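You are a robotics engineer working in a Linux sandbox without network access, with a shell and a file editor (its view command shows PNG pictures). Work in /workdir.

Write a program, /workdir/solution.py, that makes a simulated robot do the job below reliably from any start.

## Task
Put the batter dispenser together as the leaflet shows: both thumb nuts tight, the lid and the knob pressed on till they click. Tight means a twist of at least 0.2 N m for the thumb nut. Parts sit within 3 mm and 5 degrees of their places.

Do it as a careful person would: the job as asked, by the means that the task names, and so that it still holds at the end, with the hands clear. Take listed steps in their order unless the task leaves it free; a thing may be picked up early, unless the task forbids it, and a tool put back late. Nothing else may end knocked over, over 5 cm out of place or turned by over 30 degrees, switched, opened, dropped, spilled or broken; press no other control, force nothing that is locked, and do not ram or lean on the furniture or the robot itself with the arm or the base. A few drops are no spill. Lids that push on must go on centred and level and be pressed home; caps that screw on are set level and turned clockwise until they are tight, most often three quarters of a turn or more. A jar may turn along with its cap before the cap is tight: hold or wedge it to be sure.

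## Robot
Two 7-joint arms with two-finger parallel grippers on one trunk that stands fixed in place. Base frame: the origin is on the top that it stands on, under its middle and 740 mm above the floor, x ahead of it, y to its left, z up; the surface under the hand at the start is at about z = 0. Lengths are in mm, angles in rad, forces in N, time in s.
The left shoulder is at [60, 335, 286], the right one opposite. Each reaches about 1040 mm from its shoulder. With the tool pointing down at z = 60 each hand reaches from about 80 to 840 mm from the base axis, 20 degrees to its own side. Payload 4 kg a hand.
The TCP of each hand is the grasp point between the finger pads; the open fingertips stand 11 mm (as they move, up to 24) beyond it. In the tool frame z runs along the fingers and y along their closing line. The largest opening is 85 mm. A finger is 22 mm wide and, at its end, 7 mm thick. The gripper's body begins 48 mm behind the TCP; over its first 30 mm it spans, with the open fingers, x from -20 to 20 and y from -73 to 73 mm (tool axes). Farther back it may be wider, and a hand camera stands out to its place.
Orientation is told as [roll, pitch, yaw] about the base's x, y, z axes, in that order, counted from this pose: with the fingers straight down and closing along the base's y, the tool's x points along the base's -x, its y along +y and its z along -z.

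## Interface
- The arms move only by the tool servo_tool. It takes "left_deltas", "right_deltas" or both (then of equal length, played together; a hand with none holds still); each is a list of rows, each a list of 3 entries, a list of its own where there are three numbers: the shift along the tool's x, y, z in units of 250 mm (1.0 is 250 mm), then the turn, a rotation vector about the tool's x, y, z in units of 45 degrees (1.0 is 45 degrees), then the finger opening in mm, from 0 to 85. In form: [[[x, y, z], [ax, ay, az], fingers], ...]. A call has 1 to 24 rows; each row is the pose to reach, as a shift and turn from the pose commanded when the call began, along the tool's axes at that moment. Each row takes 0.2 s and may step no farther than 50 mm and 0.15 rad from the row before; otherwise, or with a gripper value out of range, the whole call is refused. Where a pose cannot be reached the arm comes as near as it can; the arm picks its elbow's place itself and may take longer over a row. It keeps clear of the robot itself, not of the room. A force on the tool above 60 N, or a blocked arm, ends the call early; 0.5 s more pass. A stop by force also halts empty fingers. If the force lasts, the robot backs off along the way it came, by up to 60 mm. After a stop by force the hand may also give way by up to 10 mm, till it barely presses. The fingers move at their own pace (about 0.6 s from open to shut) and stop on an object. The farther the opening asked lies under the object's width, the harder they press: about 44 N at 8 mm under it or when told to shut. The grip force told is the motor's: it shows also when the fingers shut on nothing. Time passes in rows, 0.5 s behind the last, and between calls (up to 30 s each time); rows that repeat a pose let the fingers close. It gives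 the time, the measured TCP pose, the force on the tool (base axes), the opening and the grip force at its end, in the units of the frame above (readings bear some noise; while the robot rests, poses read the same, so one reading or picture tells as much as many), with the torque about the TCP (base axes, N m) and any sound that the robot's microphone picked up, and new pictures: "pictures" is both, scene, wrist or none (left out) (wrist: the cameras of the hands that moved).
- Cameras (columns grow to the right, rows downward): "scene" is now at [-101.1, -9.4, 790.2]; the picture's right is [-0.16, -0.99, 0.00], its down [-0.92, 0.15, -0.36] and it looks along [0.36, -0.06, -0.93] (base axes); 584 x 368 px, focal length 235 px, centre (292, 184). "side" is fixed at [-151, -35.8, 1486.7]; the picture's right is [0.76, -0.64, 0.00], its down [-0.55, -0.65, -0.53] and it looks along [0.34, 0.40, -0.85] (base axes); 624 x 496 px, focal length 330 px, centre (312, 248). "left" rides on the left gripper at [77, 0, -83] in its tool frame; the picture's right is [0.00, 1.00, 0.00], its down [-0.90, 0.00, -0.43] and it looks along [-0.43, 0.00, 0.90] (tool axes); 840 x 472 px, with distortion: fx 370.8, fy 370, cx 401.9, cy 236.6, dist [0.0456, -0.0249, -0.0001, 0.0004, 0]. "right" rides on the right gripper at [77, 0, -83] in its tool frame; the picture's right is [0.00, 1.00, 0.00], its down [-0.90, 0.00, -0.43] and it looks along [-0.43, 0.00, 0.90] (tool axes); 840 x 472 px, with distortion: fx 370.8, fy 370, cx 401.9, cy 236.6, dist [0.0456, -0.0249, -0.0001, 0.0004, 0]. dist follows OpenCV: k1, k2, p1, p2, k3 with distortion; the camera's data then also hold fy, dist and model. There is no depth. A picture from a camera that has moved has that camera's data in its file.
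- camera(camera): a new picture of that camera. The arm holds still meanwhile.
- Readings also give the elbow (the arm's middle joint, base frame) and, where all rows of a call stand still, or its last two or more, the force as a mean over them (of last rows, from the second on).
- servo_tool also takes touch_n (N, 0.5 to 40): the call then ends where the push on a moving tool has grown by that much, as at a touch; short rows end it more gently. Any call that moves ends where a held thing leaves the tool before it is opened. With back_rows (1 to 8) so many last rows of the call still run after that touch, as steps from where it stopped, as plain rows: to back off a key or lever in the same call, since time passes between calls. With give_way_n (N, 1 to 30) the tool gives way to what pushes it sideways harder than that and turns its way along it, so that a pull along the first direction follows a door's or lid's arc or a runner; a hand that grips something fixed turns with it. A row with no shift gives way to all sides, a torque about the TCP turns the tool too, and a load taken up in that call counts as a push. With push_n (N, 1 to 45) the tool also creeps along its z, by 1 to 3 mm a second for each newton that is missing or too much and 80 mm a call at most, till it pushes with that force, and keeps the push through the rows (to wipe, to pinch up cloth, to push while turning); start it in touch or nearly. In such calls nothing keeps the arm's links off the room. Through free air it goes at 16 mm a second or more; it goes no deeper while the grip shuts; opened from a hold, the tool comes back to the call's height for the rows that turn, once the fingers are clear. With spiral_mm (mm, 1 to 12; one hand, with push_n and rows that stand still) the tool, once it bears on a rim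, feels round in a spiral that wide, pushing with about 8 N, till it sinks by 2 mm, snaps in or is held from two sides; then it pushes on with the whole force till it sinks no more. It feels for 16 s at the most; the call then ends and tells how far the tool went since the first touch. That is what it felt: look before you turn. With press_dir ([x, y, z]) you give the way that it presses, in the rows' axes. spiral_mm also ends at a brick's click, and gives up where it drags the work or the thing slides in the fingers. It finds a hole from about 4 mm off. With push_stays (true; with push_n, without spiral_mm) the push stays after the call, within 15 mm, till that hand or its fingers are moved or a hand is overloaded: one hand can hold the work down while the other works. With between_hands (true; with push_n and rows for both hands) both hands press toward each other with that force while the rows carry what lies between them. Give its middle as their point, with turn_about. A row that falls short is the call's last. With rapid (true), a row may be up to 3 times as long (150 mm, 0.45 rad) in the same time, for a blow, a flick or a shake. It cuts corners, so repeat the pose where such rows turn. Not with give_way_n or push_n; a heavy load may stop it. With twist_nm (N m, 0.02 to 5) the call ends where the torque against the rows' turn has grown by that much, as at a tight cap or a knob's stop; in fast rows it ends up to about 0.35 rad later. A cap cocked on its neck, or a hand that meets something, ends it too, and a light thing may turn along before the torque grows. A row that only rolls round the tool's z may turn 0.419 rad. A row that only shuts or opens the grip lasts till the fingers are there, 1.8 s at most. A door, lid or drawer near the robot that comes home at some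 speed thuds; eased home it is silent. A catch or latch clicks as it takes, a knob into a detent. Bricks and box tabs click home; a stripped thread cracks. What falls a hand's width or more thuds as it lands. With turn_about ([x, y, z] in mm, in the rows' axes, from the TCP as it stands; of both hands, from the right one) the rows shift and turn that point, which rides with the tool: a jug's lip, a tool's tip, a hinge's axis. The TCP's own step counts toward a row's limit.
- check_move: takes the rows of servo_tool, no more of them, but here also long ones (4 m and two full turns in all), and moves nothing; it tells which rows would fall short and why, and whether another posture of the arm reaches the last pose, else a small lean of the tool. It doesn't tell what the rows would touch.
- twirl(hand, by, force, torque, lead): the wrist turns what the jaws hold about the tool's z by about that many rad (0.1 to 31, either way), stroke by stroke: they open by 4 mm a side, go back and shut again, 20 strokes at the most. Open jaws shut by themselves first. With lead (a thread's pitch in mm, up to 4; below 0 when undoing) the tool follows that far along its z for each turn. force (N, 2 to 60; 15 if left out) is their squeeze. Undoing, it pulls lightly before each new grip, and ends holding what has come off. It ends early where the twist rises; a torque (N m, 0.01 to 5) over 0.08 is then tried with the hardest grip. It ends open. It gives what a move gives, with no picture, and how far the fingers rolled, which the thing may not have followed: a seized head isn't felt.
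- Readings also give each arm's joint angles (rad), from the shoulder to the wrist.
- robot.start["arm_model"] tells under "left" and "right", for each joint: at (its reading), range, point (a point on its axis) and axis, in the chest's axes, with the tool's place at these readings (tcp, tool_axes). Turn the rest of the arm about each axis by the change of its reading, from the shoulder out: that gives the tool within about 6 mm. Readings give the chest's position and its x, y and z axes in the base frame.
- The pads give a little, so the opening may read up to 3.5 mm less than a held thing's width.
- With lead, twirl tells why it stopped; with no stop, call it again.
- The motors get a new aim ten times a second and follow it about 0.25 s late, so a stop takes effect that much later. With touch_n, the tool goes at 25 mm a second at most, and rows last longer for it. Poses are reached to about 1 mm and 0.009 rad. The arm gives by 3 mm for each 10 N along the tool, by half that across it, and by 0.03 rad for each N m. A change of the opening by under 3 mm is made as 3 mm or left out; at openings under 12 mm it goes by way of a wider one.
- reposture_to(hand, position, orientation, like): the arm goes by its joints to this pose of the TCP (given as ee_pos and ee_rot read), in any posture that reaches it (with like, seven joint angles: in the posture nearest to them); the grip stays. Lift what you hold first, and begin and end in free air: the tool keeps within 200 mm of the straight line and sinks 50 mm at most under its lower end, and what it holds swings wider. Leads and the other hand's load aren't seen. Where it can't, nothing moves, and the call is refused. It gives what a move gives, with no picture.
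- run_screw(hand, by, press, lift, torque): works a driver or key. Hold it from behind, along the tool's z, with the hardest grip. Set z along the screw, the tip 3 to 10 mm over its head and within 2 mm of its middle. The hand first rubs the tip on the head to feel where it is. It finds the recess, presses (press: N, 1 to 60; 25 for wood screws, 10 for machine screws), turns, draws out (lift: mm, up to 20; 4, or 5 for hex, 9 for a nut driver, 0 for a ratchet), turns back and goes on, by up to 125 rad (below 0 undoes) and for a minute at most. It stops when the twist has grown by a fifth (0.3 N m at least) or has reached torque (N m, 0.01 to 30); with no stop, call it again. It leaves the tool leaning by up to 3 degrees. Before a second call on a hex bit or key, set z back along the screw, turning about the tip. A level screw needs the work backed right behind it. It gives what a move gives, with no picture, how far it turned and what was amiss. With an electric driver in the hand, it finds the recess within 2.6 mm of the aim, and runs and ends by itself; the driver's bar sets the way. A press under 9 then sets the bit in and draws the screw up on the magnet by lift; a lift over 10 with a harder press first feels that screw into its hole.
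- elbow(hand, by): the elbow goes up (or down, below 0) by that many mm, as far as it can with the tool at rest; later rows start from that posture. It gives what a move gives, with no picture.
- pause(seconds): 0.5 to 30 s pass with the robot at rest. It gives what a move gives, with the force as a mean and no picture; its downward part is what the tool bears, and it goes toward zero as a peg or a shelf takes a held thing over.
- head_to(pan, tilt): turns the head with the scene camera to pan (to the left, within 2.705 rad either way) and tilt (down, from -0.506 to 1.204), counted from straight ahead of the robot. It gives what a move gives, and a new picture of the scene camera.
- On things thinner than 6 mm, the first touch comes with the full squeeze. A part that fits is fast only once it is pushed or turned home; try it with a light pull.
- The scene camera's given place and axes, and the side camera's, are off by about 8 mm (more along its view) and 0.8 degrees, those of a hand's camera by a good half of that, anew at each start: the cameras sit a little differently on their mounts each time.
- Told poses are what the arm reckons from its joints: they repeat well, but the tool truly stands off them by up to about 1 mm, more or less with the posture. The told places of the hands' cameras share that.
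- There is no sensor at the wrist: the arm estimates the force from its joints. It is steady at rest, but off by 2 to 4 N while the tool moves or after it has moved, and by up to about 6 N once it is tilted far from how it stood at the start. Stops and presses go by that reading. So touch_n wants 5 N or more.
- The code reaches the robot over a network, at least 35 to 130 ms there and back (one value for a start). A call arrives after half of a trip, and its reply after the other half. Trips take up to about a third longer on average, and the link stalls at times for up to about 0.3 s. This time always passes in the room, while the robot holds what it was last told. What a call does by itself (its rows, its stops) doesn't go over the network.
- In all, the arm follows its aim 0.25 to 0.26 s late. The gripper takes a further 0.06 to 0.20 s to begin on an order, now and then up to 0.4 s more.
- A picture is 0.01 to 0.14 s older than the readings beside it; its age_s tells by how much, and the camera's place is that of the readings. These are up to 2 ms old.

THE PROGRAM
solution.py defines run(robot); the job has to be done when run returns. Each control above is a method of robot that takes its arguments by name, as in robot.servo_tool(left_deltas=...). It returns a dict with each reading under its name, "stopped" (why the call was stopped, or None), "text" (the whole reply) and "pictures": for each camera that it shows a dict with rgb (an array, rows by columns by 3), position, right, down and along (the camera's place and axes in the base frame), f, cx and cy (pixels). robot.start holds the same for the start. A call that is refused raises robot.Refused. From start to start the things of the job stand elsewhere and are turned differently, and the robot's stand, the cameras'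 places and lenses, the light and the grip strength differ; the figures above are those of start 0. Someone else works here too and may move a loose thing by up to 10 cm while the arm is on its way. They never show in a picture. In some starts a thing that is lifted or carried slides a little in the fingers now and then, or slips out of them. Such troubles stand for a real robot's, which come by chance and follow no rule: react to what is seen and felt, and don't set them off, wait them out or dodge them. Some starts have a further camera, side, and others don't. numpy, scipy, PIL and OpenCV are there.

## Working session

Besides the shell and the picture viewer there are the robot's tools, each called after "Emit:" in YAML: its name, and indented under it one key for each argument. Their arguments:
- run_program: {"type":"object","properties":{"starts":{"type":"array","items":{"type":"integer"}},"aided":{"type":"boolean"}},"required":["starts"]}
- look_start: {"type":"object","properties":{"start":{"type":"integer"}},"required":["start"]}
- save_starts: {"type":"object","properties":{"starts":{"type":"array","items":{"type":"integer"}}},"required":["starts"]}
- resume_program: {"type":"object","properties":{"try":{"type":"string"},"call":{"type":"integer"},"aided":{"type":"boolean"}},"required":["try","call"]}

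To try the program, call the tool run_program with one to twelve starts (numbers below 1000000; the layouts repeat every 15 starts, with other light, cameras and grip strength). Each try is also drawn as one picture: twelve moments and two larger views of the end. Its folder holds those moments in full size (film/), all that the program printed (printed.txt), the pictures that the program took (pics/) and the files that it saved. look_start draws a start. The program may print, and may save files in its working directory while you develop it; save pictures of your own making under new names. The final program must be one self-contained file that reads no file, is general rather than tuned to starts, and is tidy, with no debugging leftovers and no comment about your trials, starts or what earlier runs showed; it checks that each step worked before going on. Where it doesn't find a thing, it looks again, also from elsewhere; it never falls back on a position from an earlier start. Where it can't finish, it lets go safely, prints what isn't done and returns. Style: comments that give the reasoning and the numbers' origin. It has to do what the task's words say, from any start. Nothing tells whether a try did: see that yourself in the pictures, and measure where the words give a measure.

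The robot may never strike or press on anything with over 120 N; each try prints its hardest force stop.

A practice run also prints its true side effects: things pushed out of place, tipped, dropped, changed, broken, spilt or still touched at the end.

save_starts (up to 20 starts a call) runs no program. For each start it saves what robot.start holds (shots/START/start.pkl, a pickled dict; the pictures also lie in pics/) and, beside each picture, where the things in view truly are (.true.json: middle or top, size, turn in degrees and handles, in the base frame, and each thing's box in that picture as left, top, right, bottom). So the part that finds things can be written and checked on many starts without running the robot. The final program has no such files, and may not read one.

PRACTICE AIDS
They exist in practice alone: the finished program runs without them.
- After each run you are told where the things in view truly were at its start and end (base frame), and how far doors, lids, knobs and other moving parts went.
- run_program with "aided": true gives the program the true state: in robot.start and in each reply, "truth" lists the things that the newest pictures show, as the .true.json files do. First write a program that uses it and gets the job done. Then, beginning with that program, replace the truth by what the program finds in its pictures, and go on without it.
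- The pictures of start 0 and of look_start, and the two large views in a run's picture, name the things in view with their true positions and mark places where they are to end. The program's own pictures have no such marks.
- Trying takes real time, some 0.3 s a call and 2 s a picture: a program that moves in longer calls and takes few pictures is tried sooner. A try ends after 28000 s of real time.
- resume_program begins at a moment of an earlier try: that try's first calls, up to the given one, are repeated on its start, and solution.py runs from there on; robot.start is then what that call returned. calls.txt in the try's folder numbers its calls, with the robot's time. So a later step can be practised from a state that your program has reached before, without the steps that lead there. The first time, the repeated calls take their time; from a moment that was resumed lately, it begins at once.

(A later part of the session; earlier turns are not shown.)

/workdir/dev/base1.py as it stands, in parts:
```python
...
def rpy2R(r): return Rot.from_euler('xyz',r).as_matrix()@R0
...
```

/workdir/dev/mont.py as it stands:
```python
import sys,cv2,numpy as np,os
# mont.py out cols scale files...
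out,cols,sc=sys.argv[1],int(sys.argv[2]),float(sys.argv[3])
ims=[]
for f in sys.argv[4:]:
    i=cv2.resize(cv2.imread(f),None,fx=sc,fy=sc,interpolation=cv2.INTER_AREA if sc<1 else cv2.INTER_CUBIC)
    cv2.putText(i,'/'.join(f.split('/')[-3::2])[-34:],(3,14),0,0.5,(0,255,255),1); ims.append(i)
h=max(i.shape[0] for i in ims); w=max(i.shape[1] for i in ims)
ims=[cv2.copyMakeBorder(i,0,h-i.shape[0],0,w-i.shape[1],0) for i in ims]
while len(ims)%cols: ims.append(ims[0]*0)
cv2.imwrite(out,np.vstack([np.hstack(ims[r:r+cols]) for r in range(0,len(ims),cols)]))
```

View /tmp/b.png

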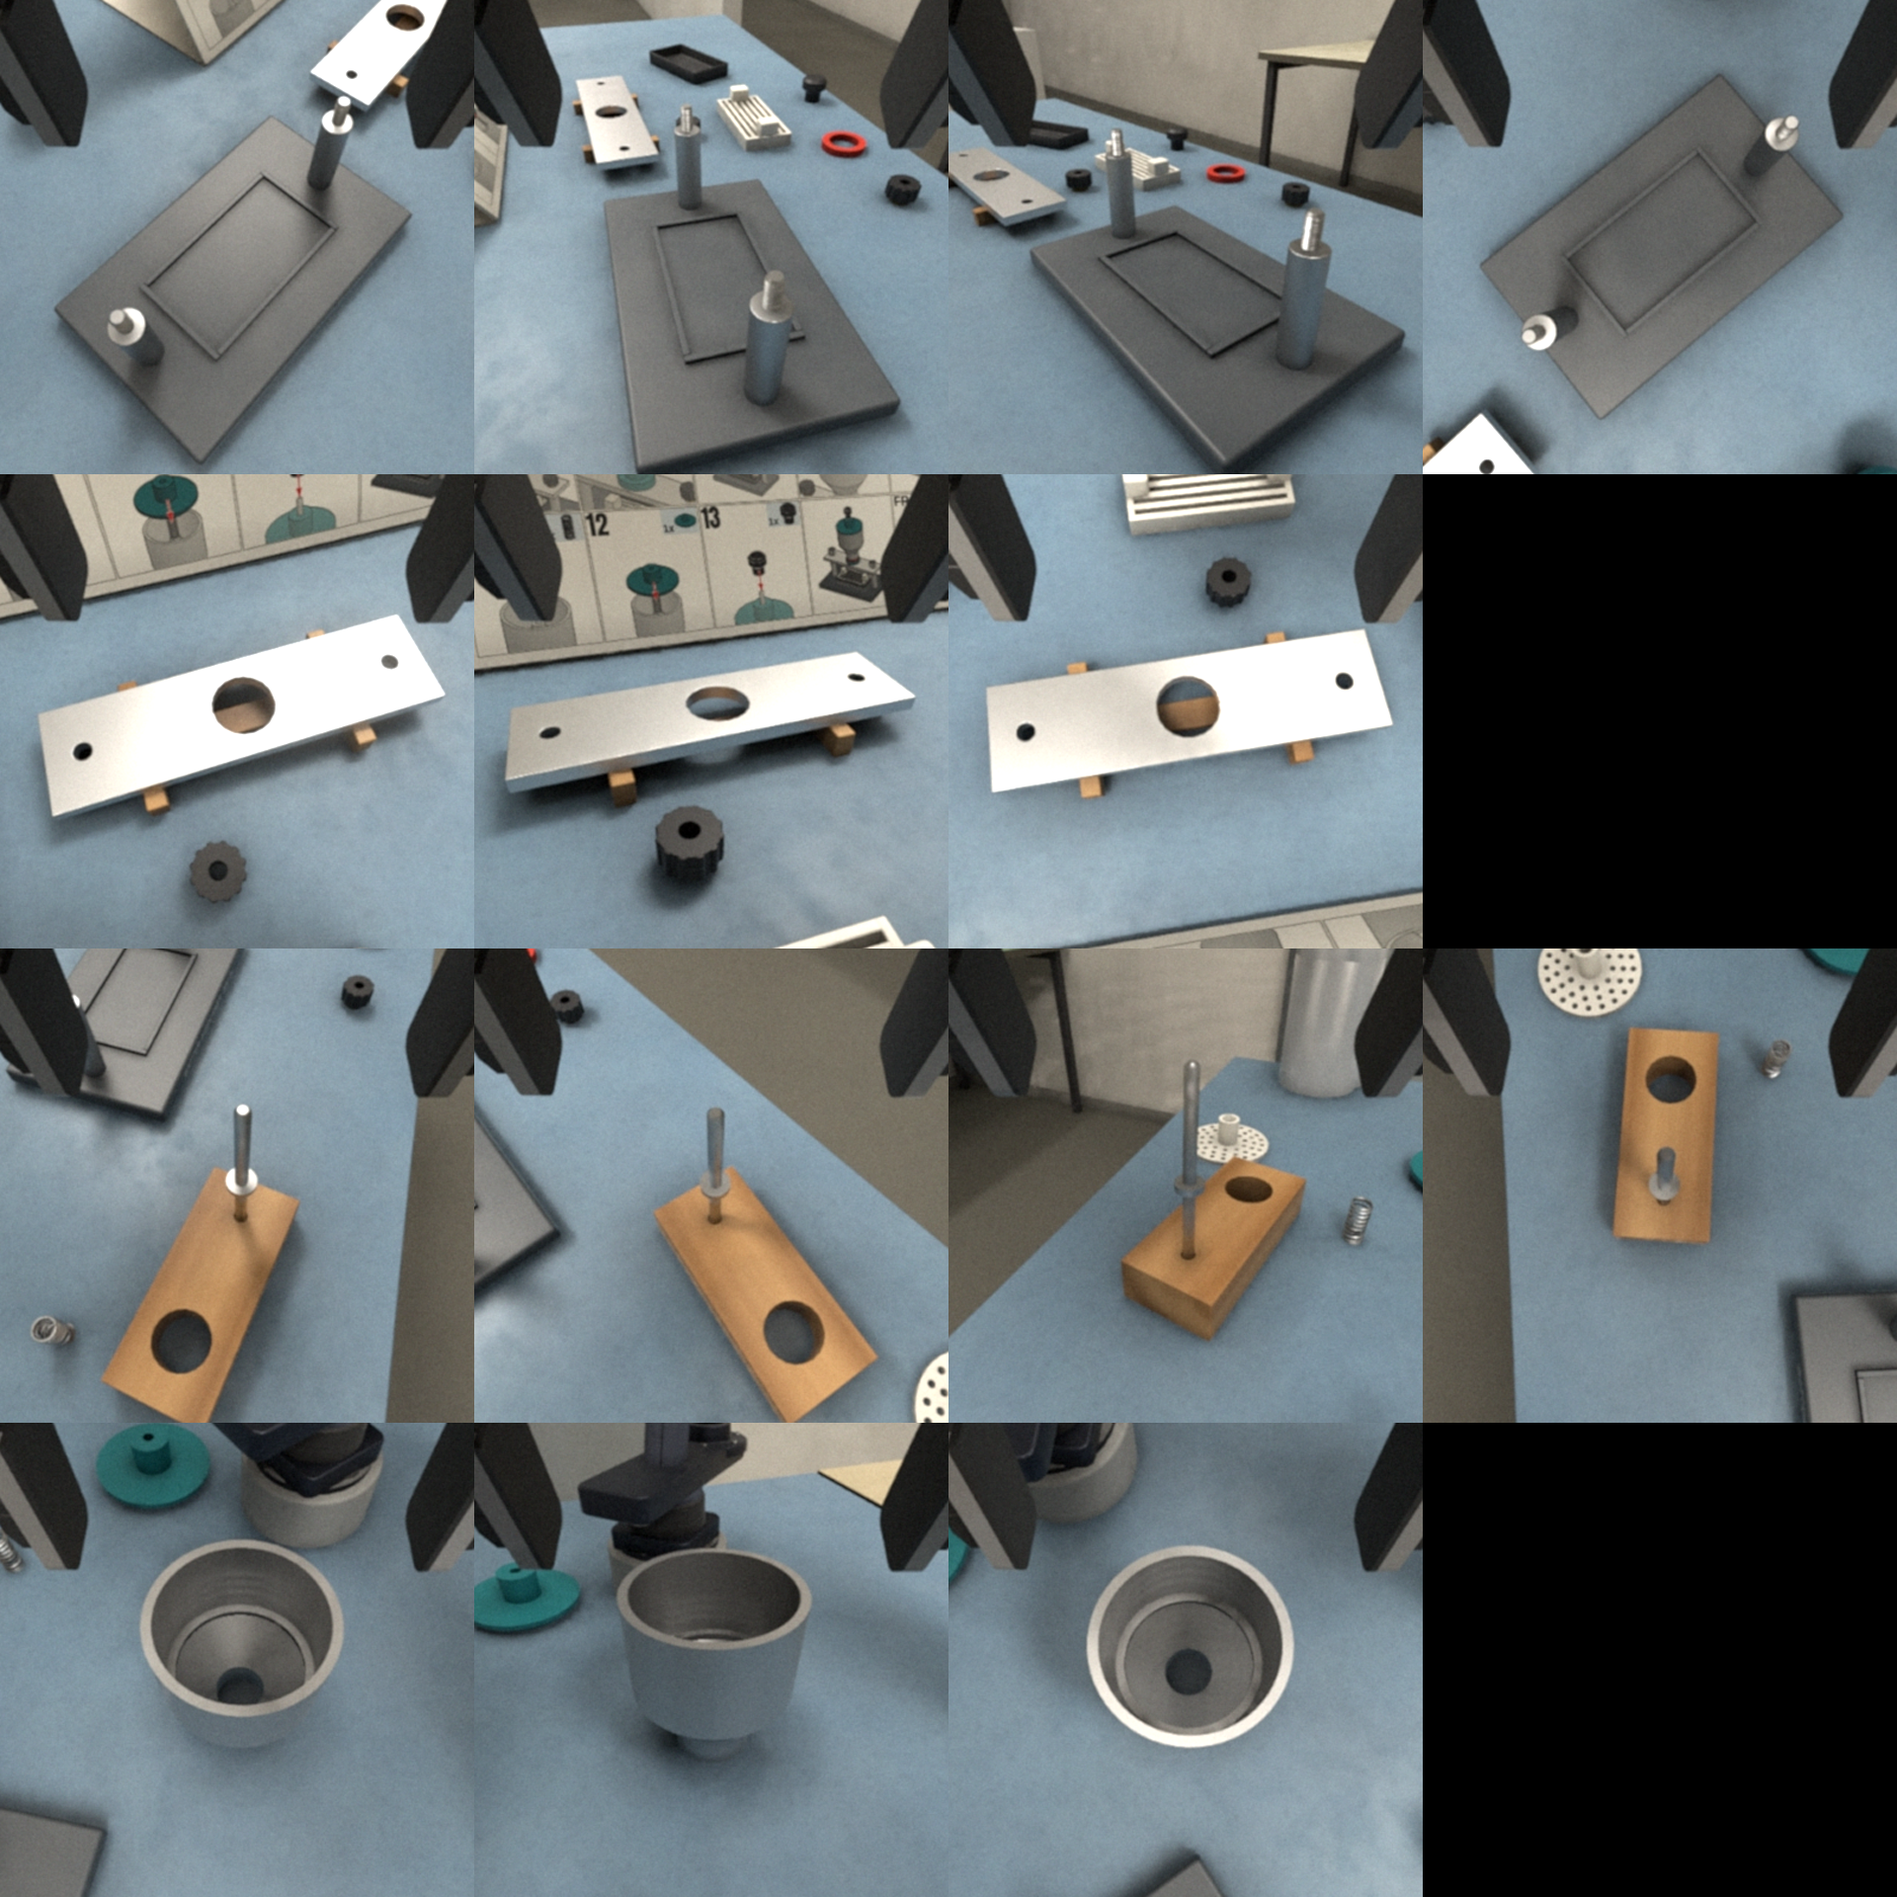

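View /tmp/c.png

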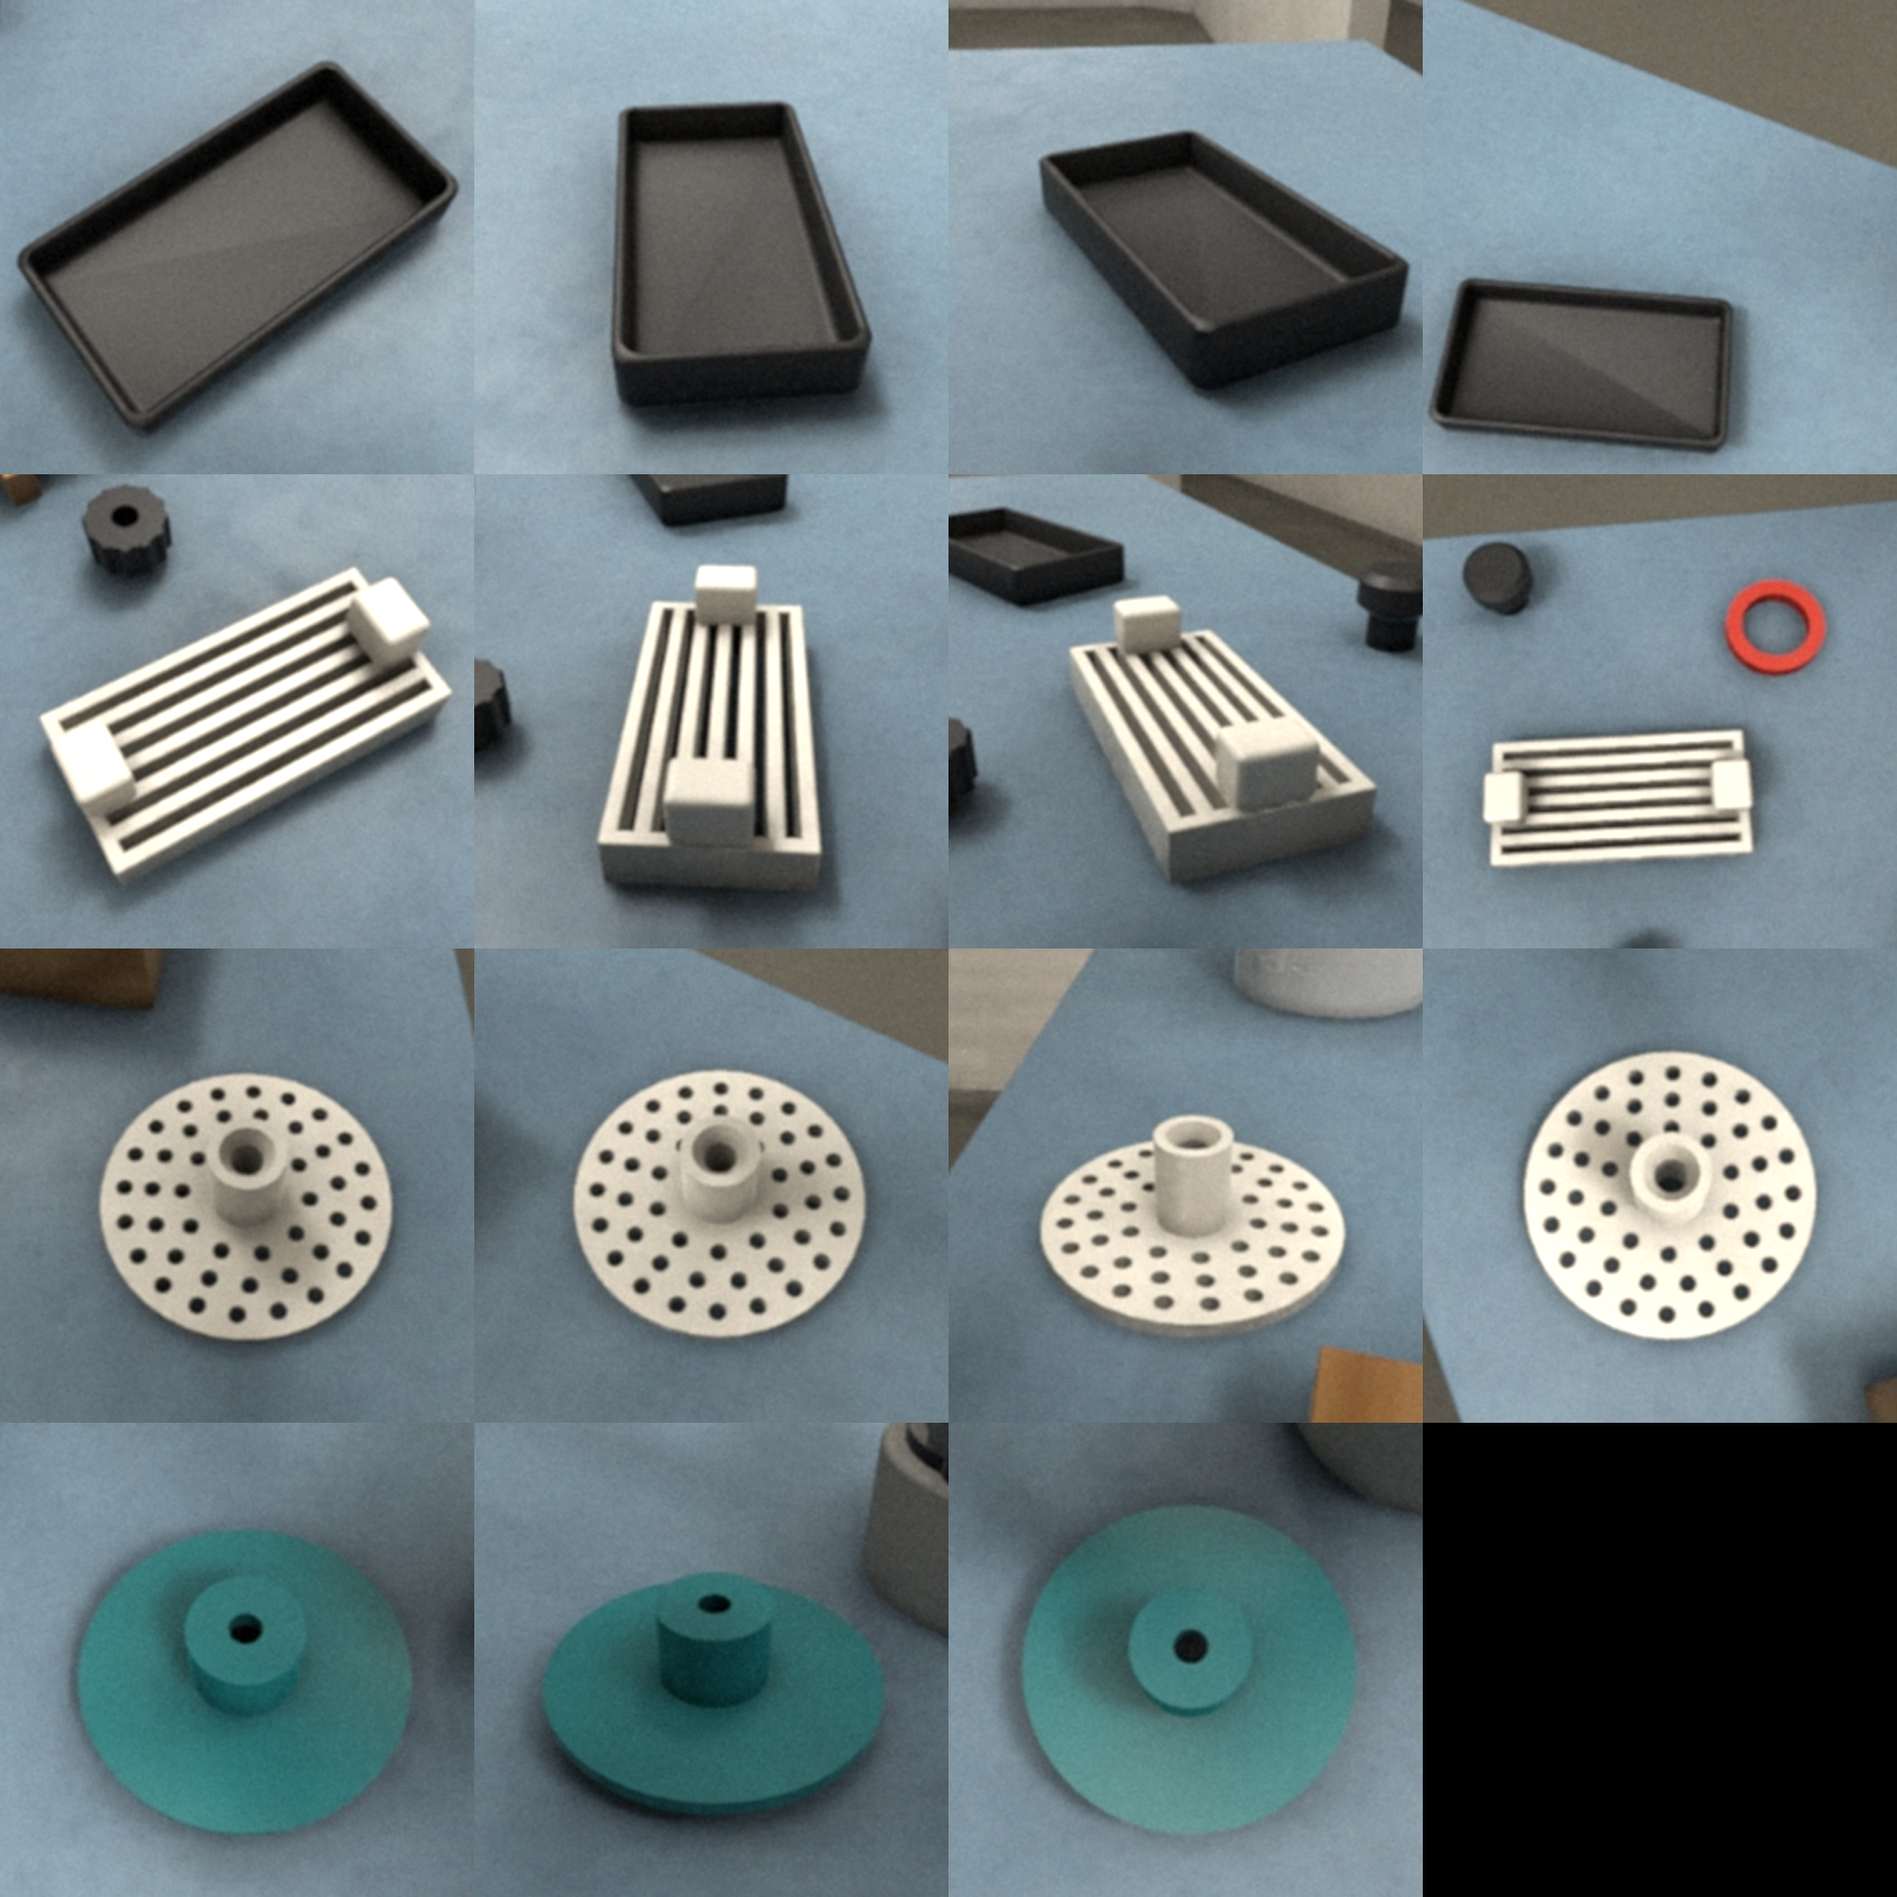

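View /tmp/a.png

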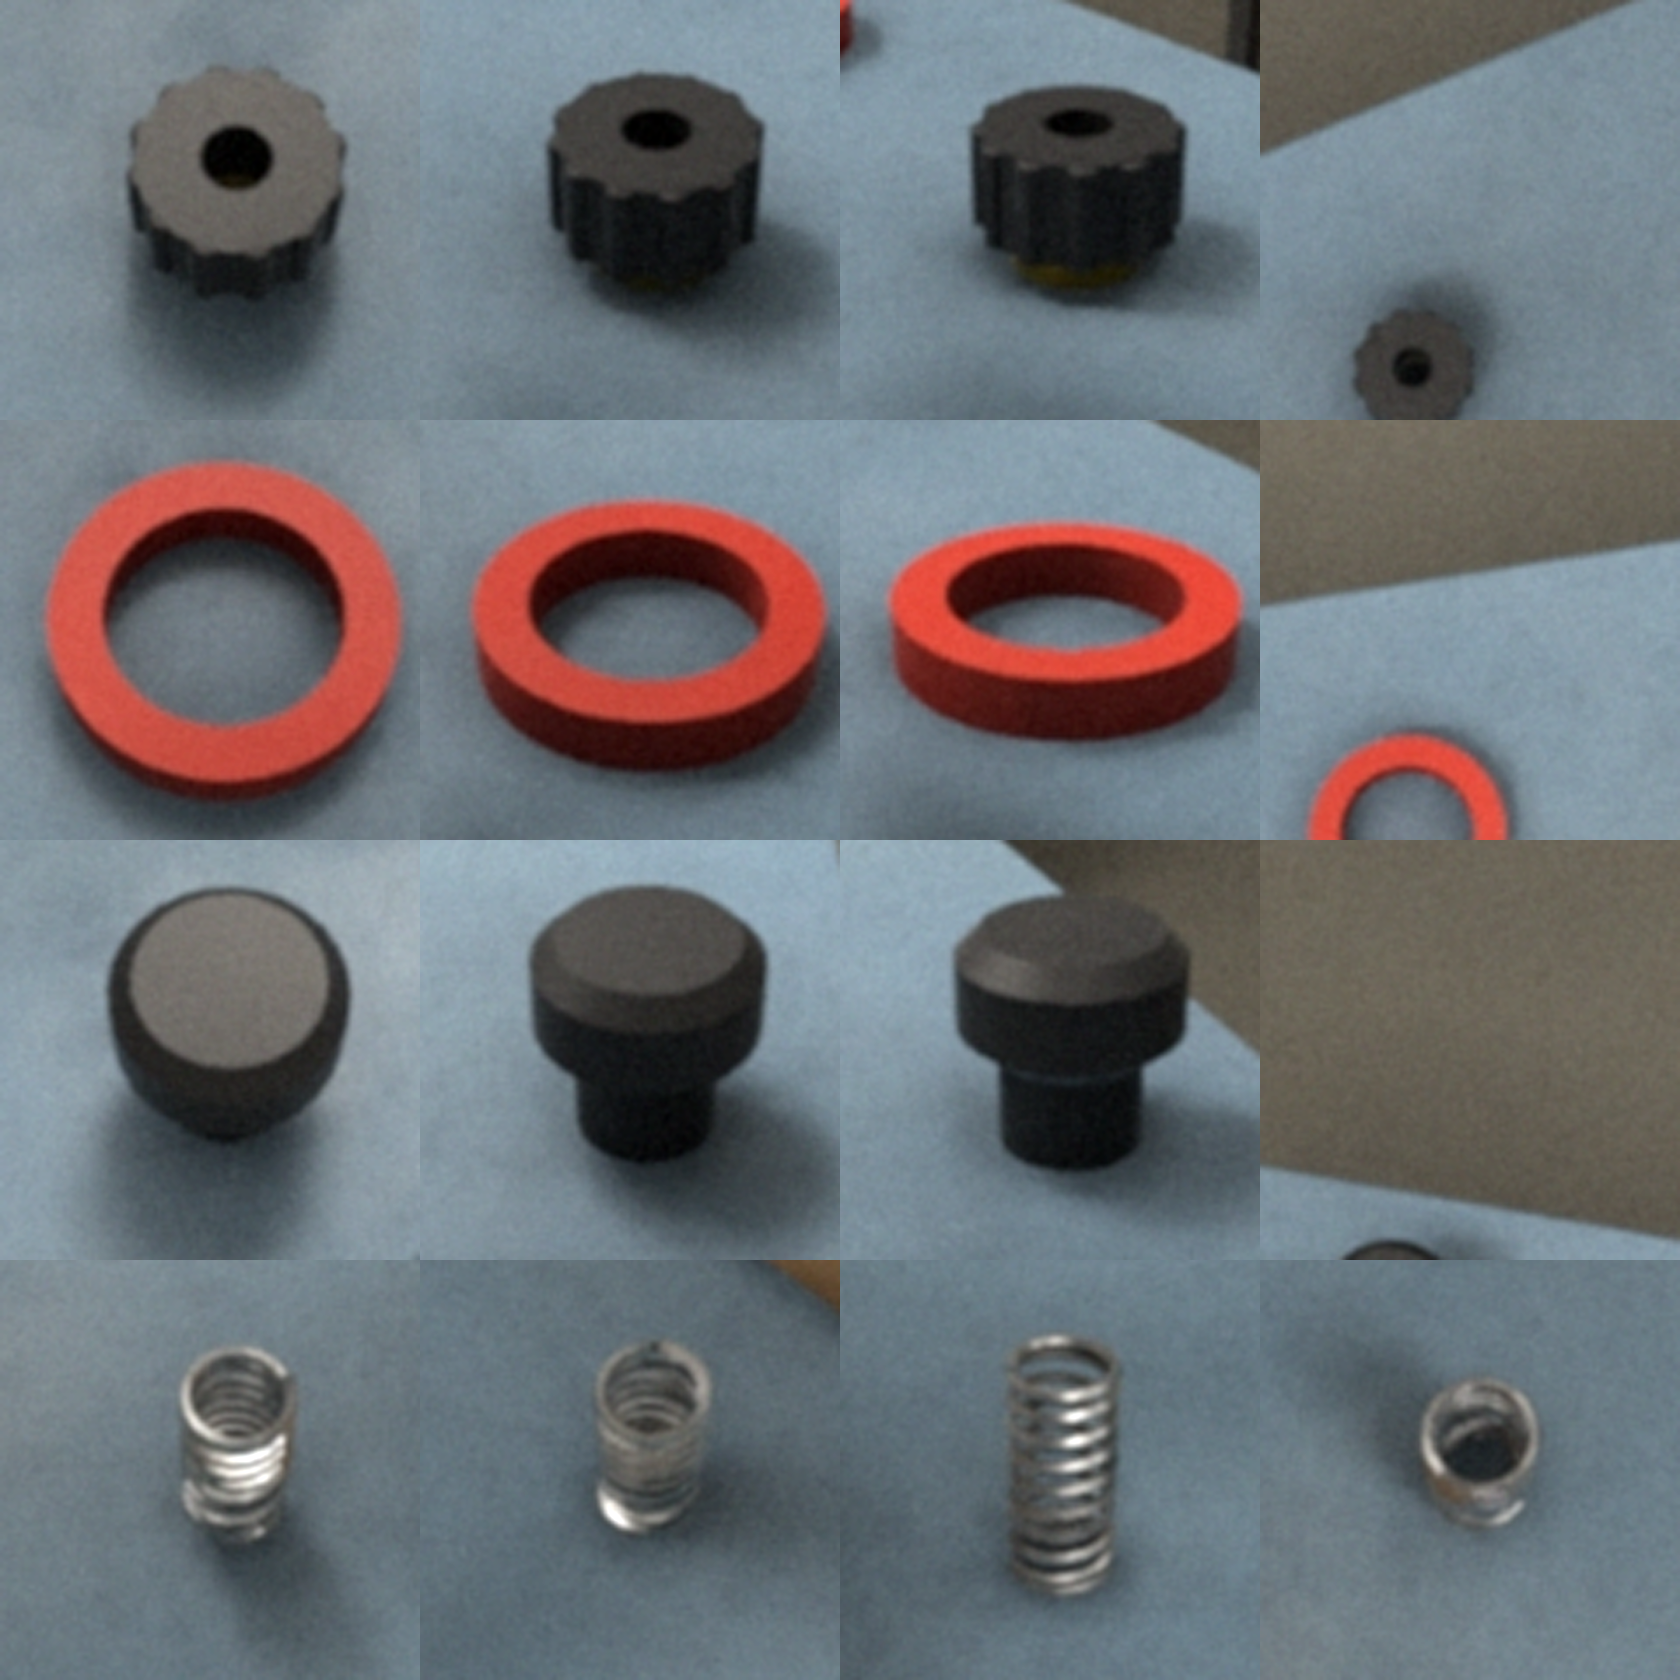

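```bash
cd /workdir; python3 - <<'E'
import pickle,numpy as np,sys
sys.path.insert(0,'dev')
from base1 import *
np.set_printoptions(precision=4)
L=pickle.load(open('runs/005_start0/log.pkl','rb'))
for e in L[::5]:
    p=e['pic'];r=e['read'];R=rpy2R(r['left_ee_rot']);C=np.array([p['right'],p['down'],p['along']]).T
    print(R.T@(p['position']-r['left_ee_pos']),(R.T@C).T.ravel(),p['age_s'])
print(L[0]['truth'][:1], L[0]['read'].keys())
for s in range(5):
  d=pickle.load(open(f'shots/{s}/start.pkl','rb'))
  for side in('left','right'):
    p=d['pictures'][side];R=rpy2R(d[side+'_ee_rot']);C=np.array([p['right'],p['down'],p['along']]).T
    print(s,side,R.T@(p['position']-d[side+'_ee_pos']),(R.T@C).T.ravel())
E
python3 dev/mont.py /tmp/a.png 4 0.55 shots/{1,2,3,4,6,9,10,12}/pics/000_{left,right}.png
```

```text
[ 75.4215   0.3682 -82.8246] [ 0.0016  1.     -0.0005 -0.903   0.0013 -0.4296 -0.4297  0.0012  0.903 ] 0.043
[ 75.7235   1.4247 -82.2383] [ 0.0008  1.0001 -0.0024 -0.9035 -0.0002 -0.4287 -0.4287  0.0024  0.9035] 0.014
[ 76.7629   1.6562 -82.789 ] [ 0.0011  1.     -0.0004 -0.9028  0.0007 -0.4299 -0.43    0.0008  0.9028] 0.024
[ 75.3437   0.4336 -82.95  ] [ 0.0028  1.      0.0011 -0.9037  0.003  -0.4282 -0.4282  0.0002  0.9037] 0.041
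[ 76.3958   1.4287 -82.5417] [ 0.0017  1.     -0.001  -0.903   0.0011 -0.4299 -0.4298  0.0017  0.9029] 0.024
[ 76.8338   1.5088 -82.8685] [ 0.0009  1.     -0.0014 -0.9036  0.0003 -0.4285 -0.4283  0.0017  0.9037] 0.038
[ 77.4576  -1.3676 -82.5243] [ 0.002   1.0001  0.001  -0.9027  0.0022 -0.4301 -0.4301 -0.      0.9027] 0.029
[ 76.0995   1.2869 -83.1669] [ 0.0016  1.      0.0006 -0.9034  0.0017 -0.4289 -0.4288  0.0001  0.9034] 0.016
[ 76.5685  -1.3522 -82.9746] [ 0.0005  1.0001 -0.0009 -0.903   0.     -0.4296 -0.4295  0.001   0.9031] 0.024
[{'name': 'dispenser stand', 'centre': [369.0, 147.0, 48.0], 'size': [210.0, 130.0, 95.0], 'yaw': 42.0, 'tilt': 0, 'foot_top_z': [0.0, 95.0]}] dict_keys(['stopped', 't', 'left_ee_pos', 'left_ee_rot', 'left_contact_force', 'left_moment', 'left_finger_gap', 'left_grip_force', 'left_joint angles', 'left_elbow', 'right_ee_pos', 'right_ee_rot', 'right_contact_force', 'right_moment', 'right_finger_gap', 'right_grip_force', 'right_joint angles', 'right_elbow', "left joints allow a turn about the tool's z of", 'chest position', 'chest axes', 'head pan, tilt', 'truth'])
0 left [ 77.6   1.6 -83.1] [ 0.0017  1.      0.0003 -0.9026  0.0016 -0.4304 -0.4304  0.0004  0.9026]
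0 right [ 77.4356   0.2645 -82.2547] [ 0.0016  1.      0.0008 -0.9032  0.0019 -0.4294 -0.4294 -0.0001  0.9032]
1 left [ 76.9619   1.8879 -82.8502] [ 0.0012  1.     -0.0005 -0.904   0.0008 -0.4277 -0.4277  0.001   0.9039]
1 right [ 77.5   0.4 -82.1] [ 0.0019  1.      0.     -0.9037  0.0018 -0.4283 -0.4283  0.0009  0.9037]
2 left [ 77.6518  -1.4    -82.8333] [ 0.0002  1.     -0.0005 -0.9029 -0.0001 -0.43   -0.43    0.0005  0.9029]
2 right [ 76.6012  -0.3826 -82.1009] [-0.      1.      0.0003 -0.9029  0.0002 -0.4299 -0.4299 -0.0002  0.9029]
3 left [ 76.9363  -0.9458 -82.954 ] [ 0.0004  1.      0.0001 -0.9034  0.0005 -0.429  -0.429   0.0001  0.9034]
3 right [ 76.3348  -0.3347 -82.6537] [ 0.0009  1.      0.0012 -0.9034  0.0014 -0.4289 -0.4289 -0.0007  0.9034]
4 left [ 75.7334   0.8    -83.3516] [ 0.0005  1.      0.0012 -0.9027  0.0009 -0.4304 -0.4304 -0.0009  0.9027]
4 right [ 76.9   0.4 -82.2] [ 0.0002  1.      0.0008 -0.9022  0.0006 -0.4314 -0.4314 -0.0006  0.9022]
```

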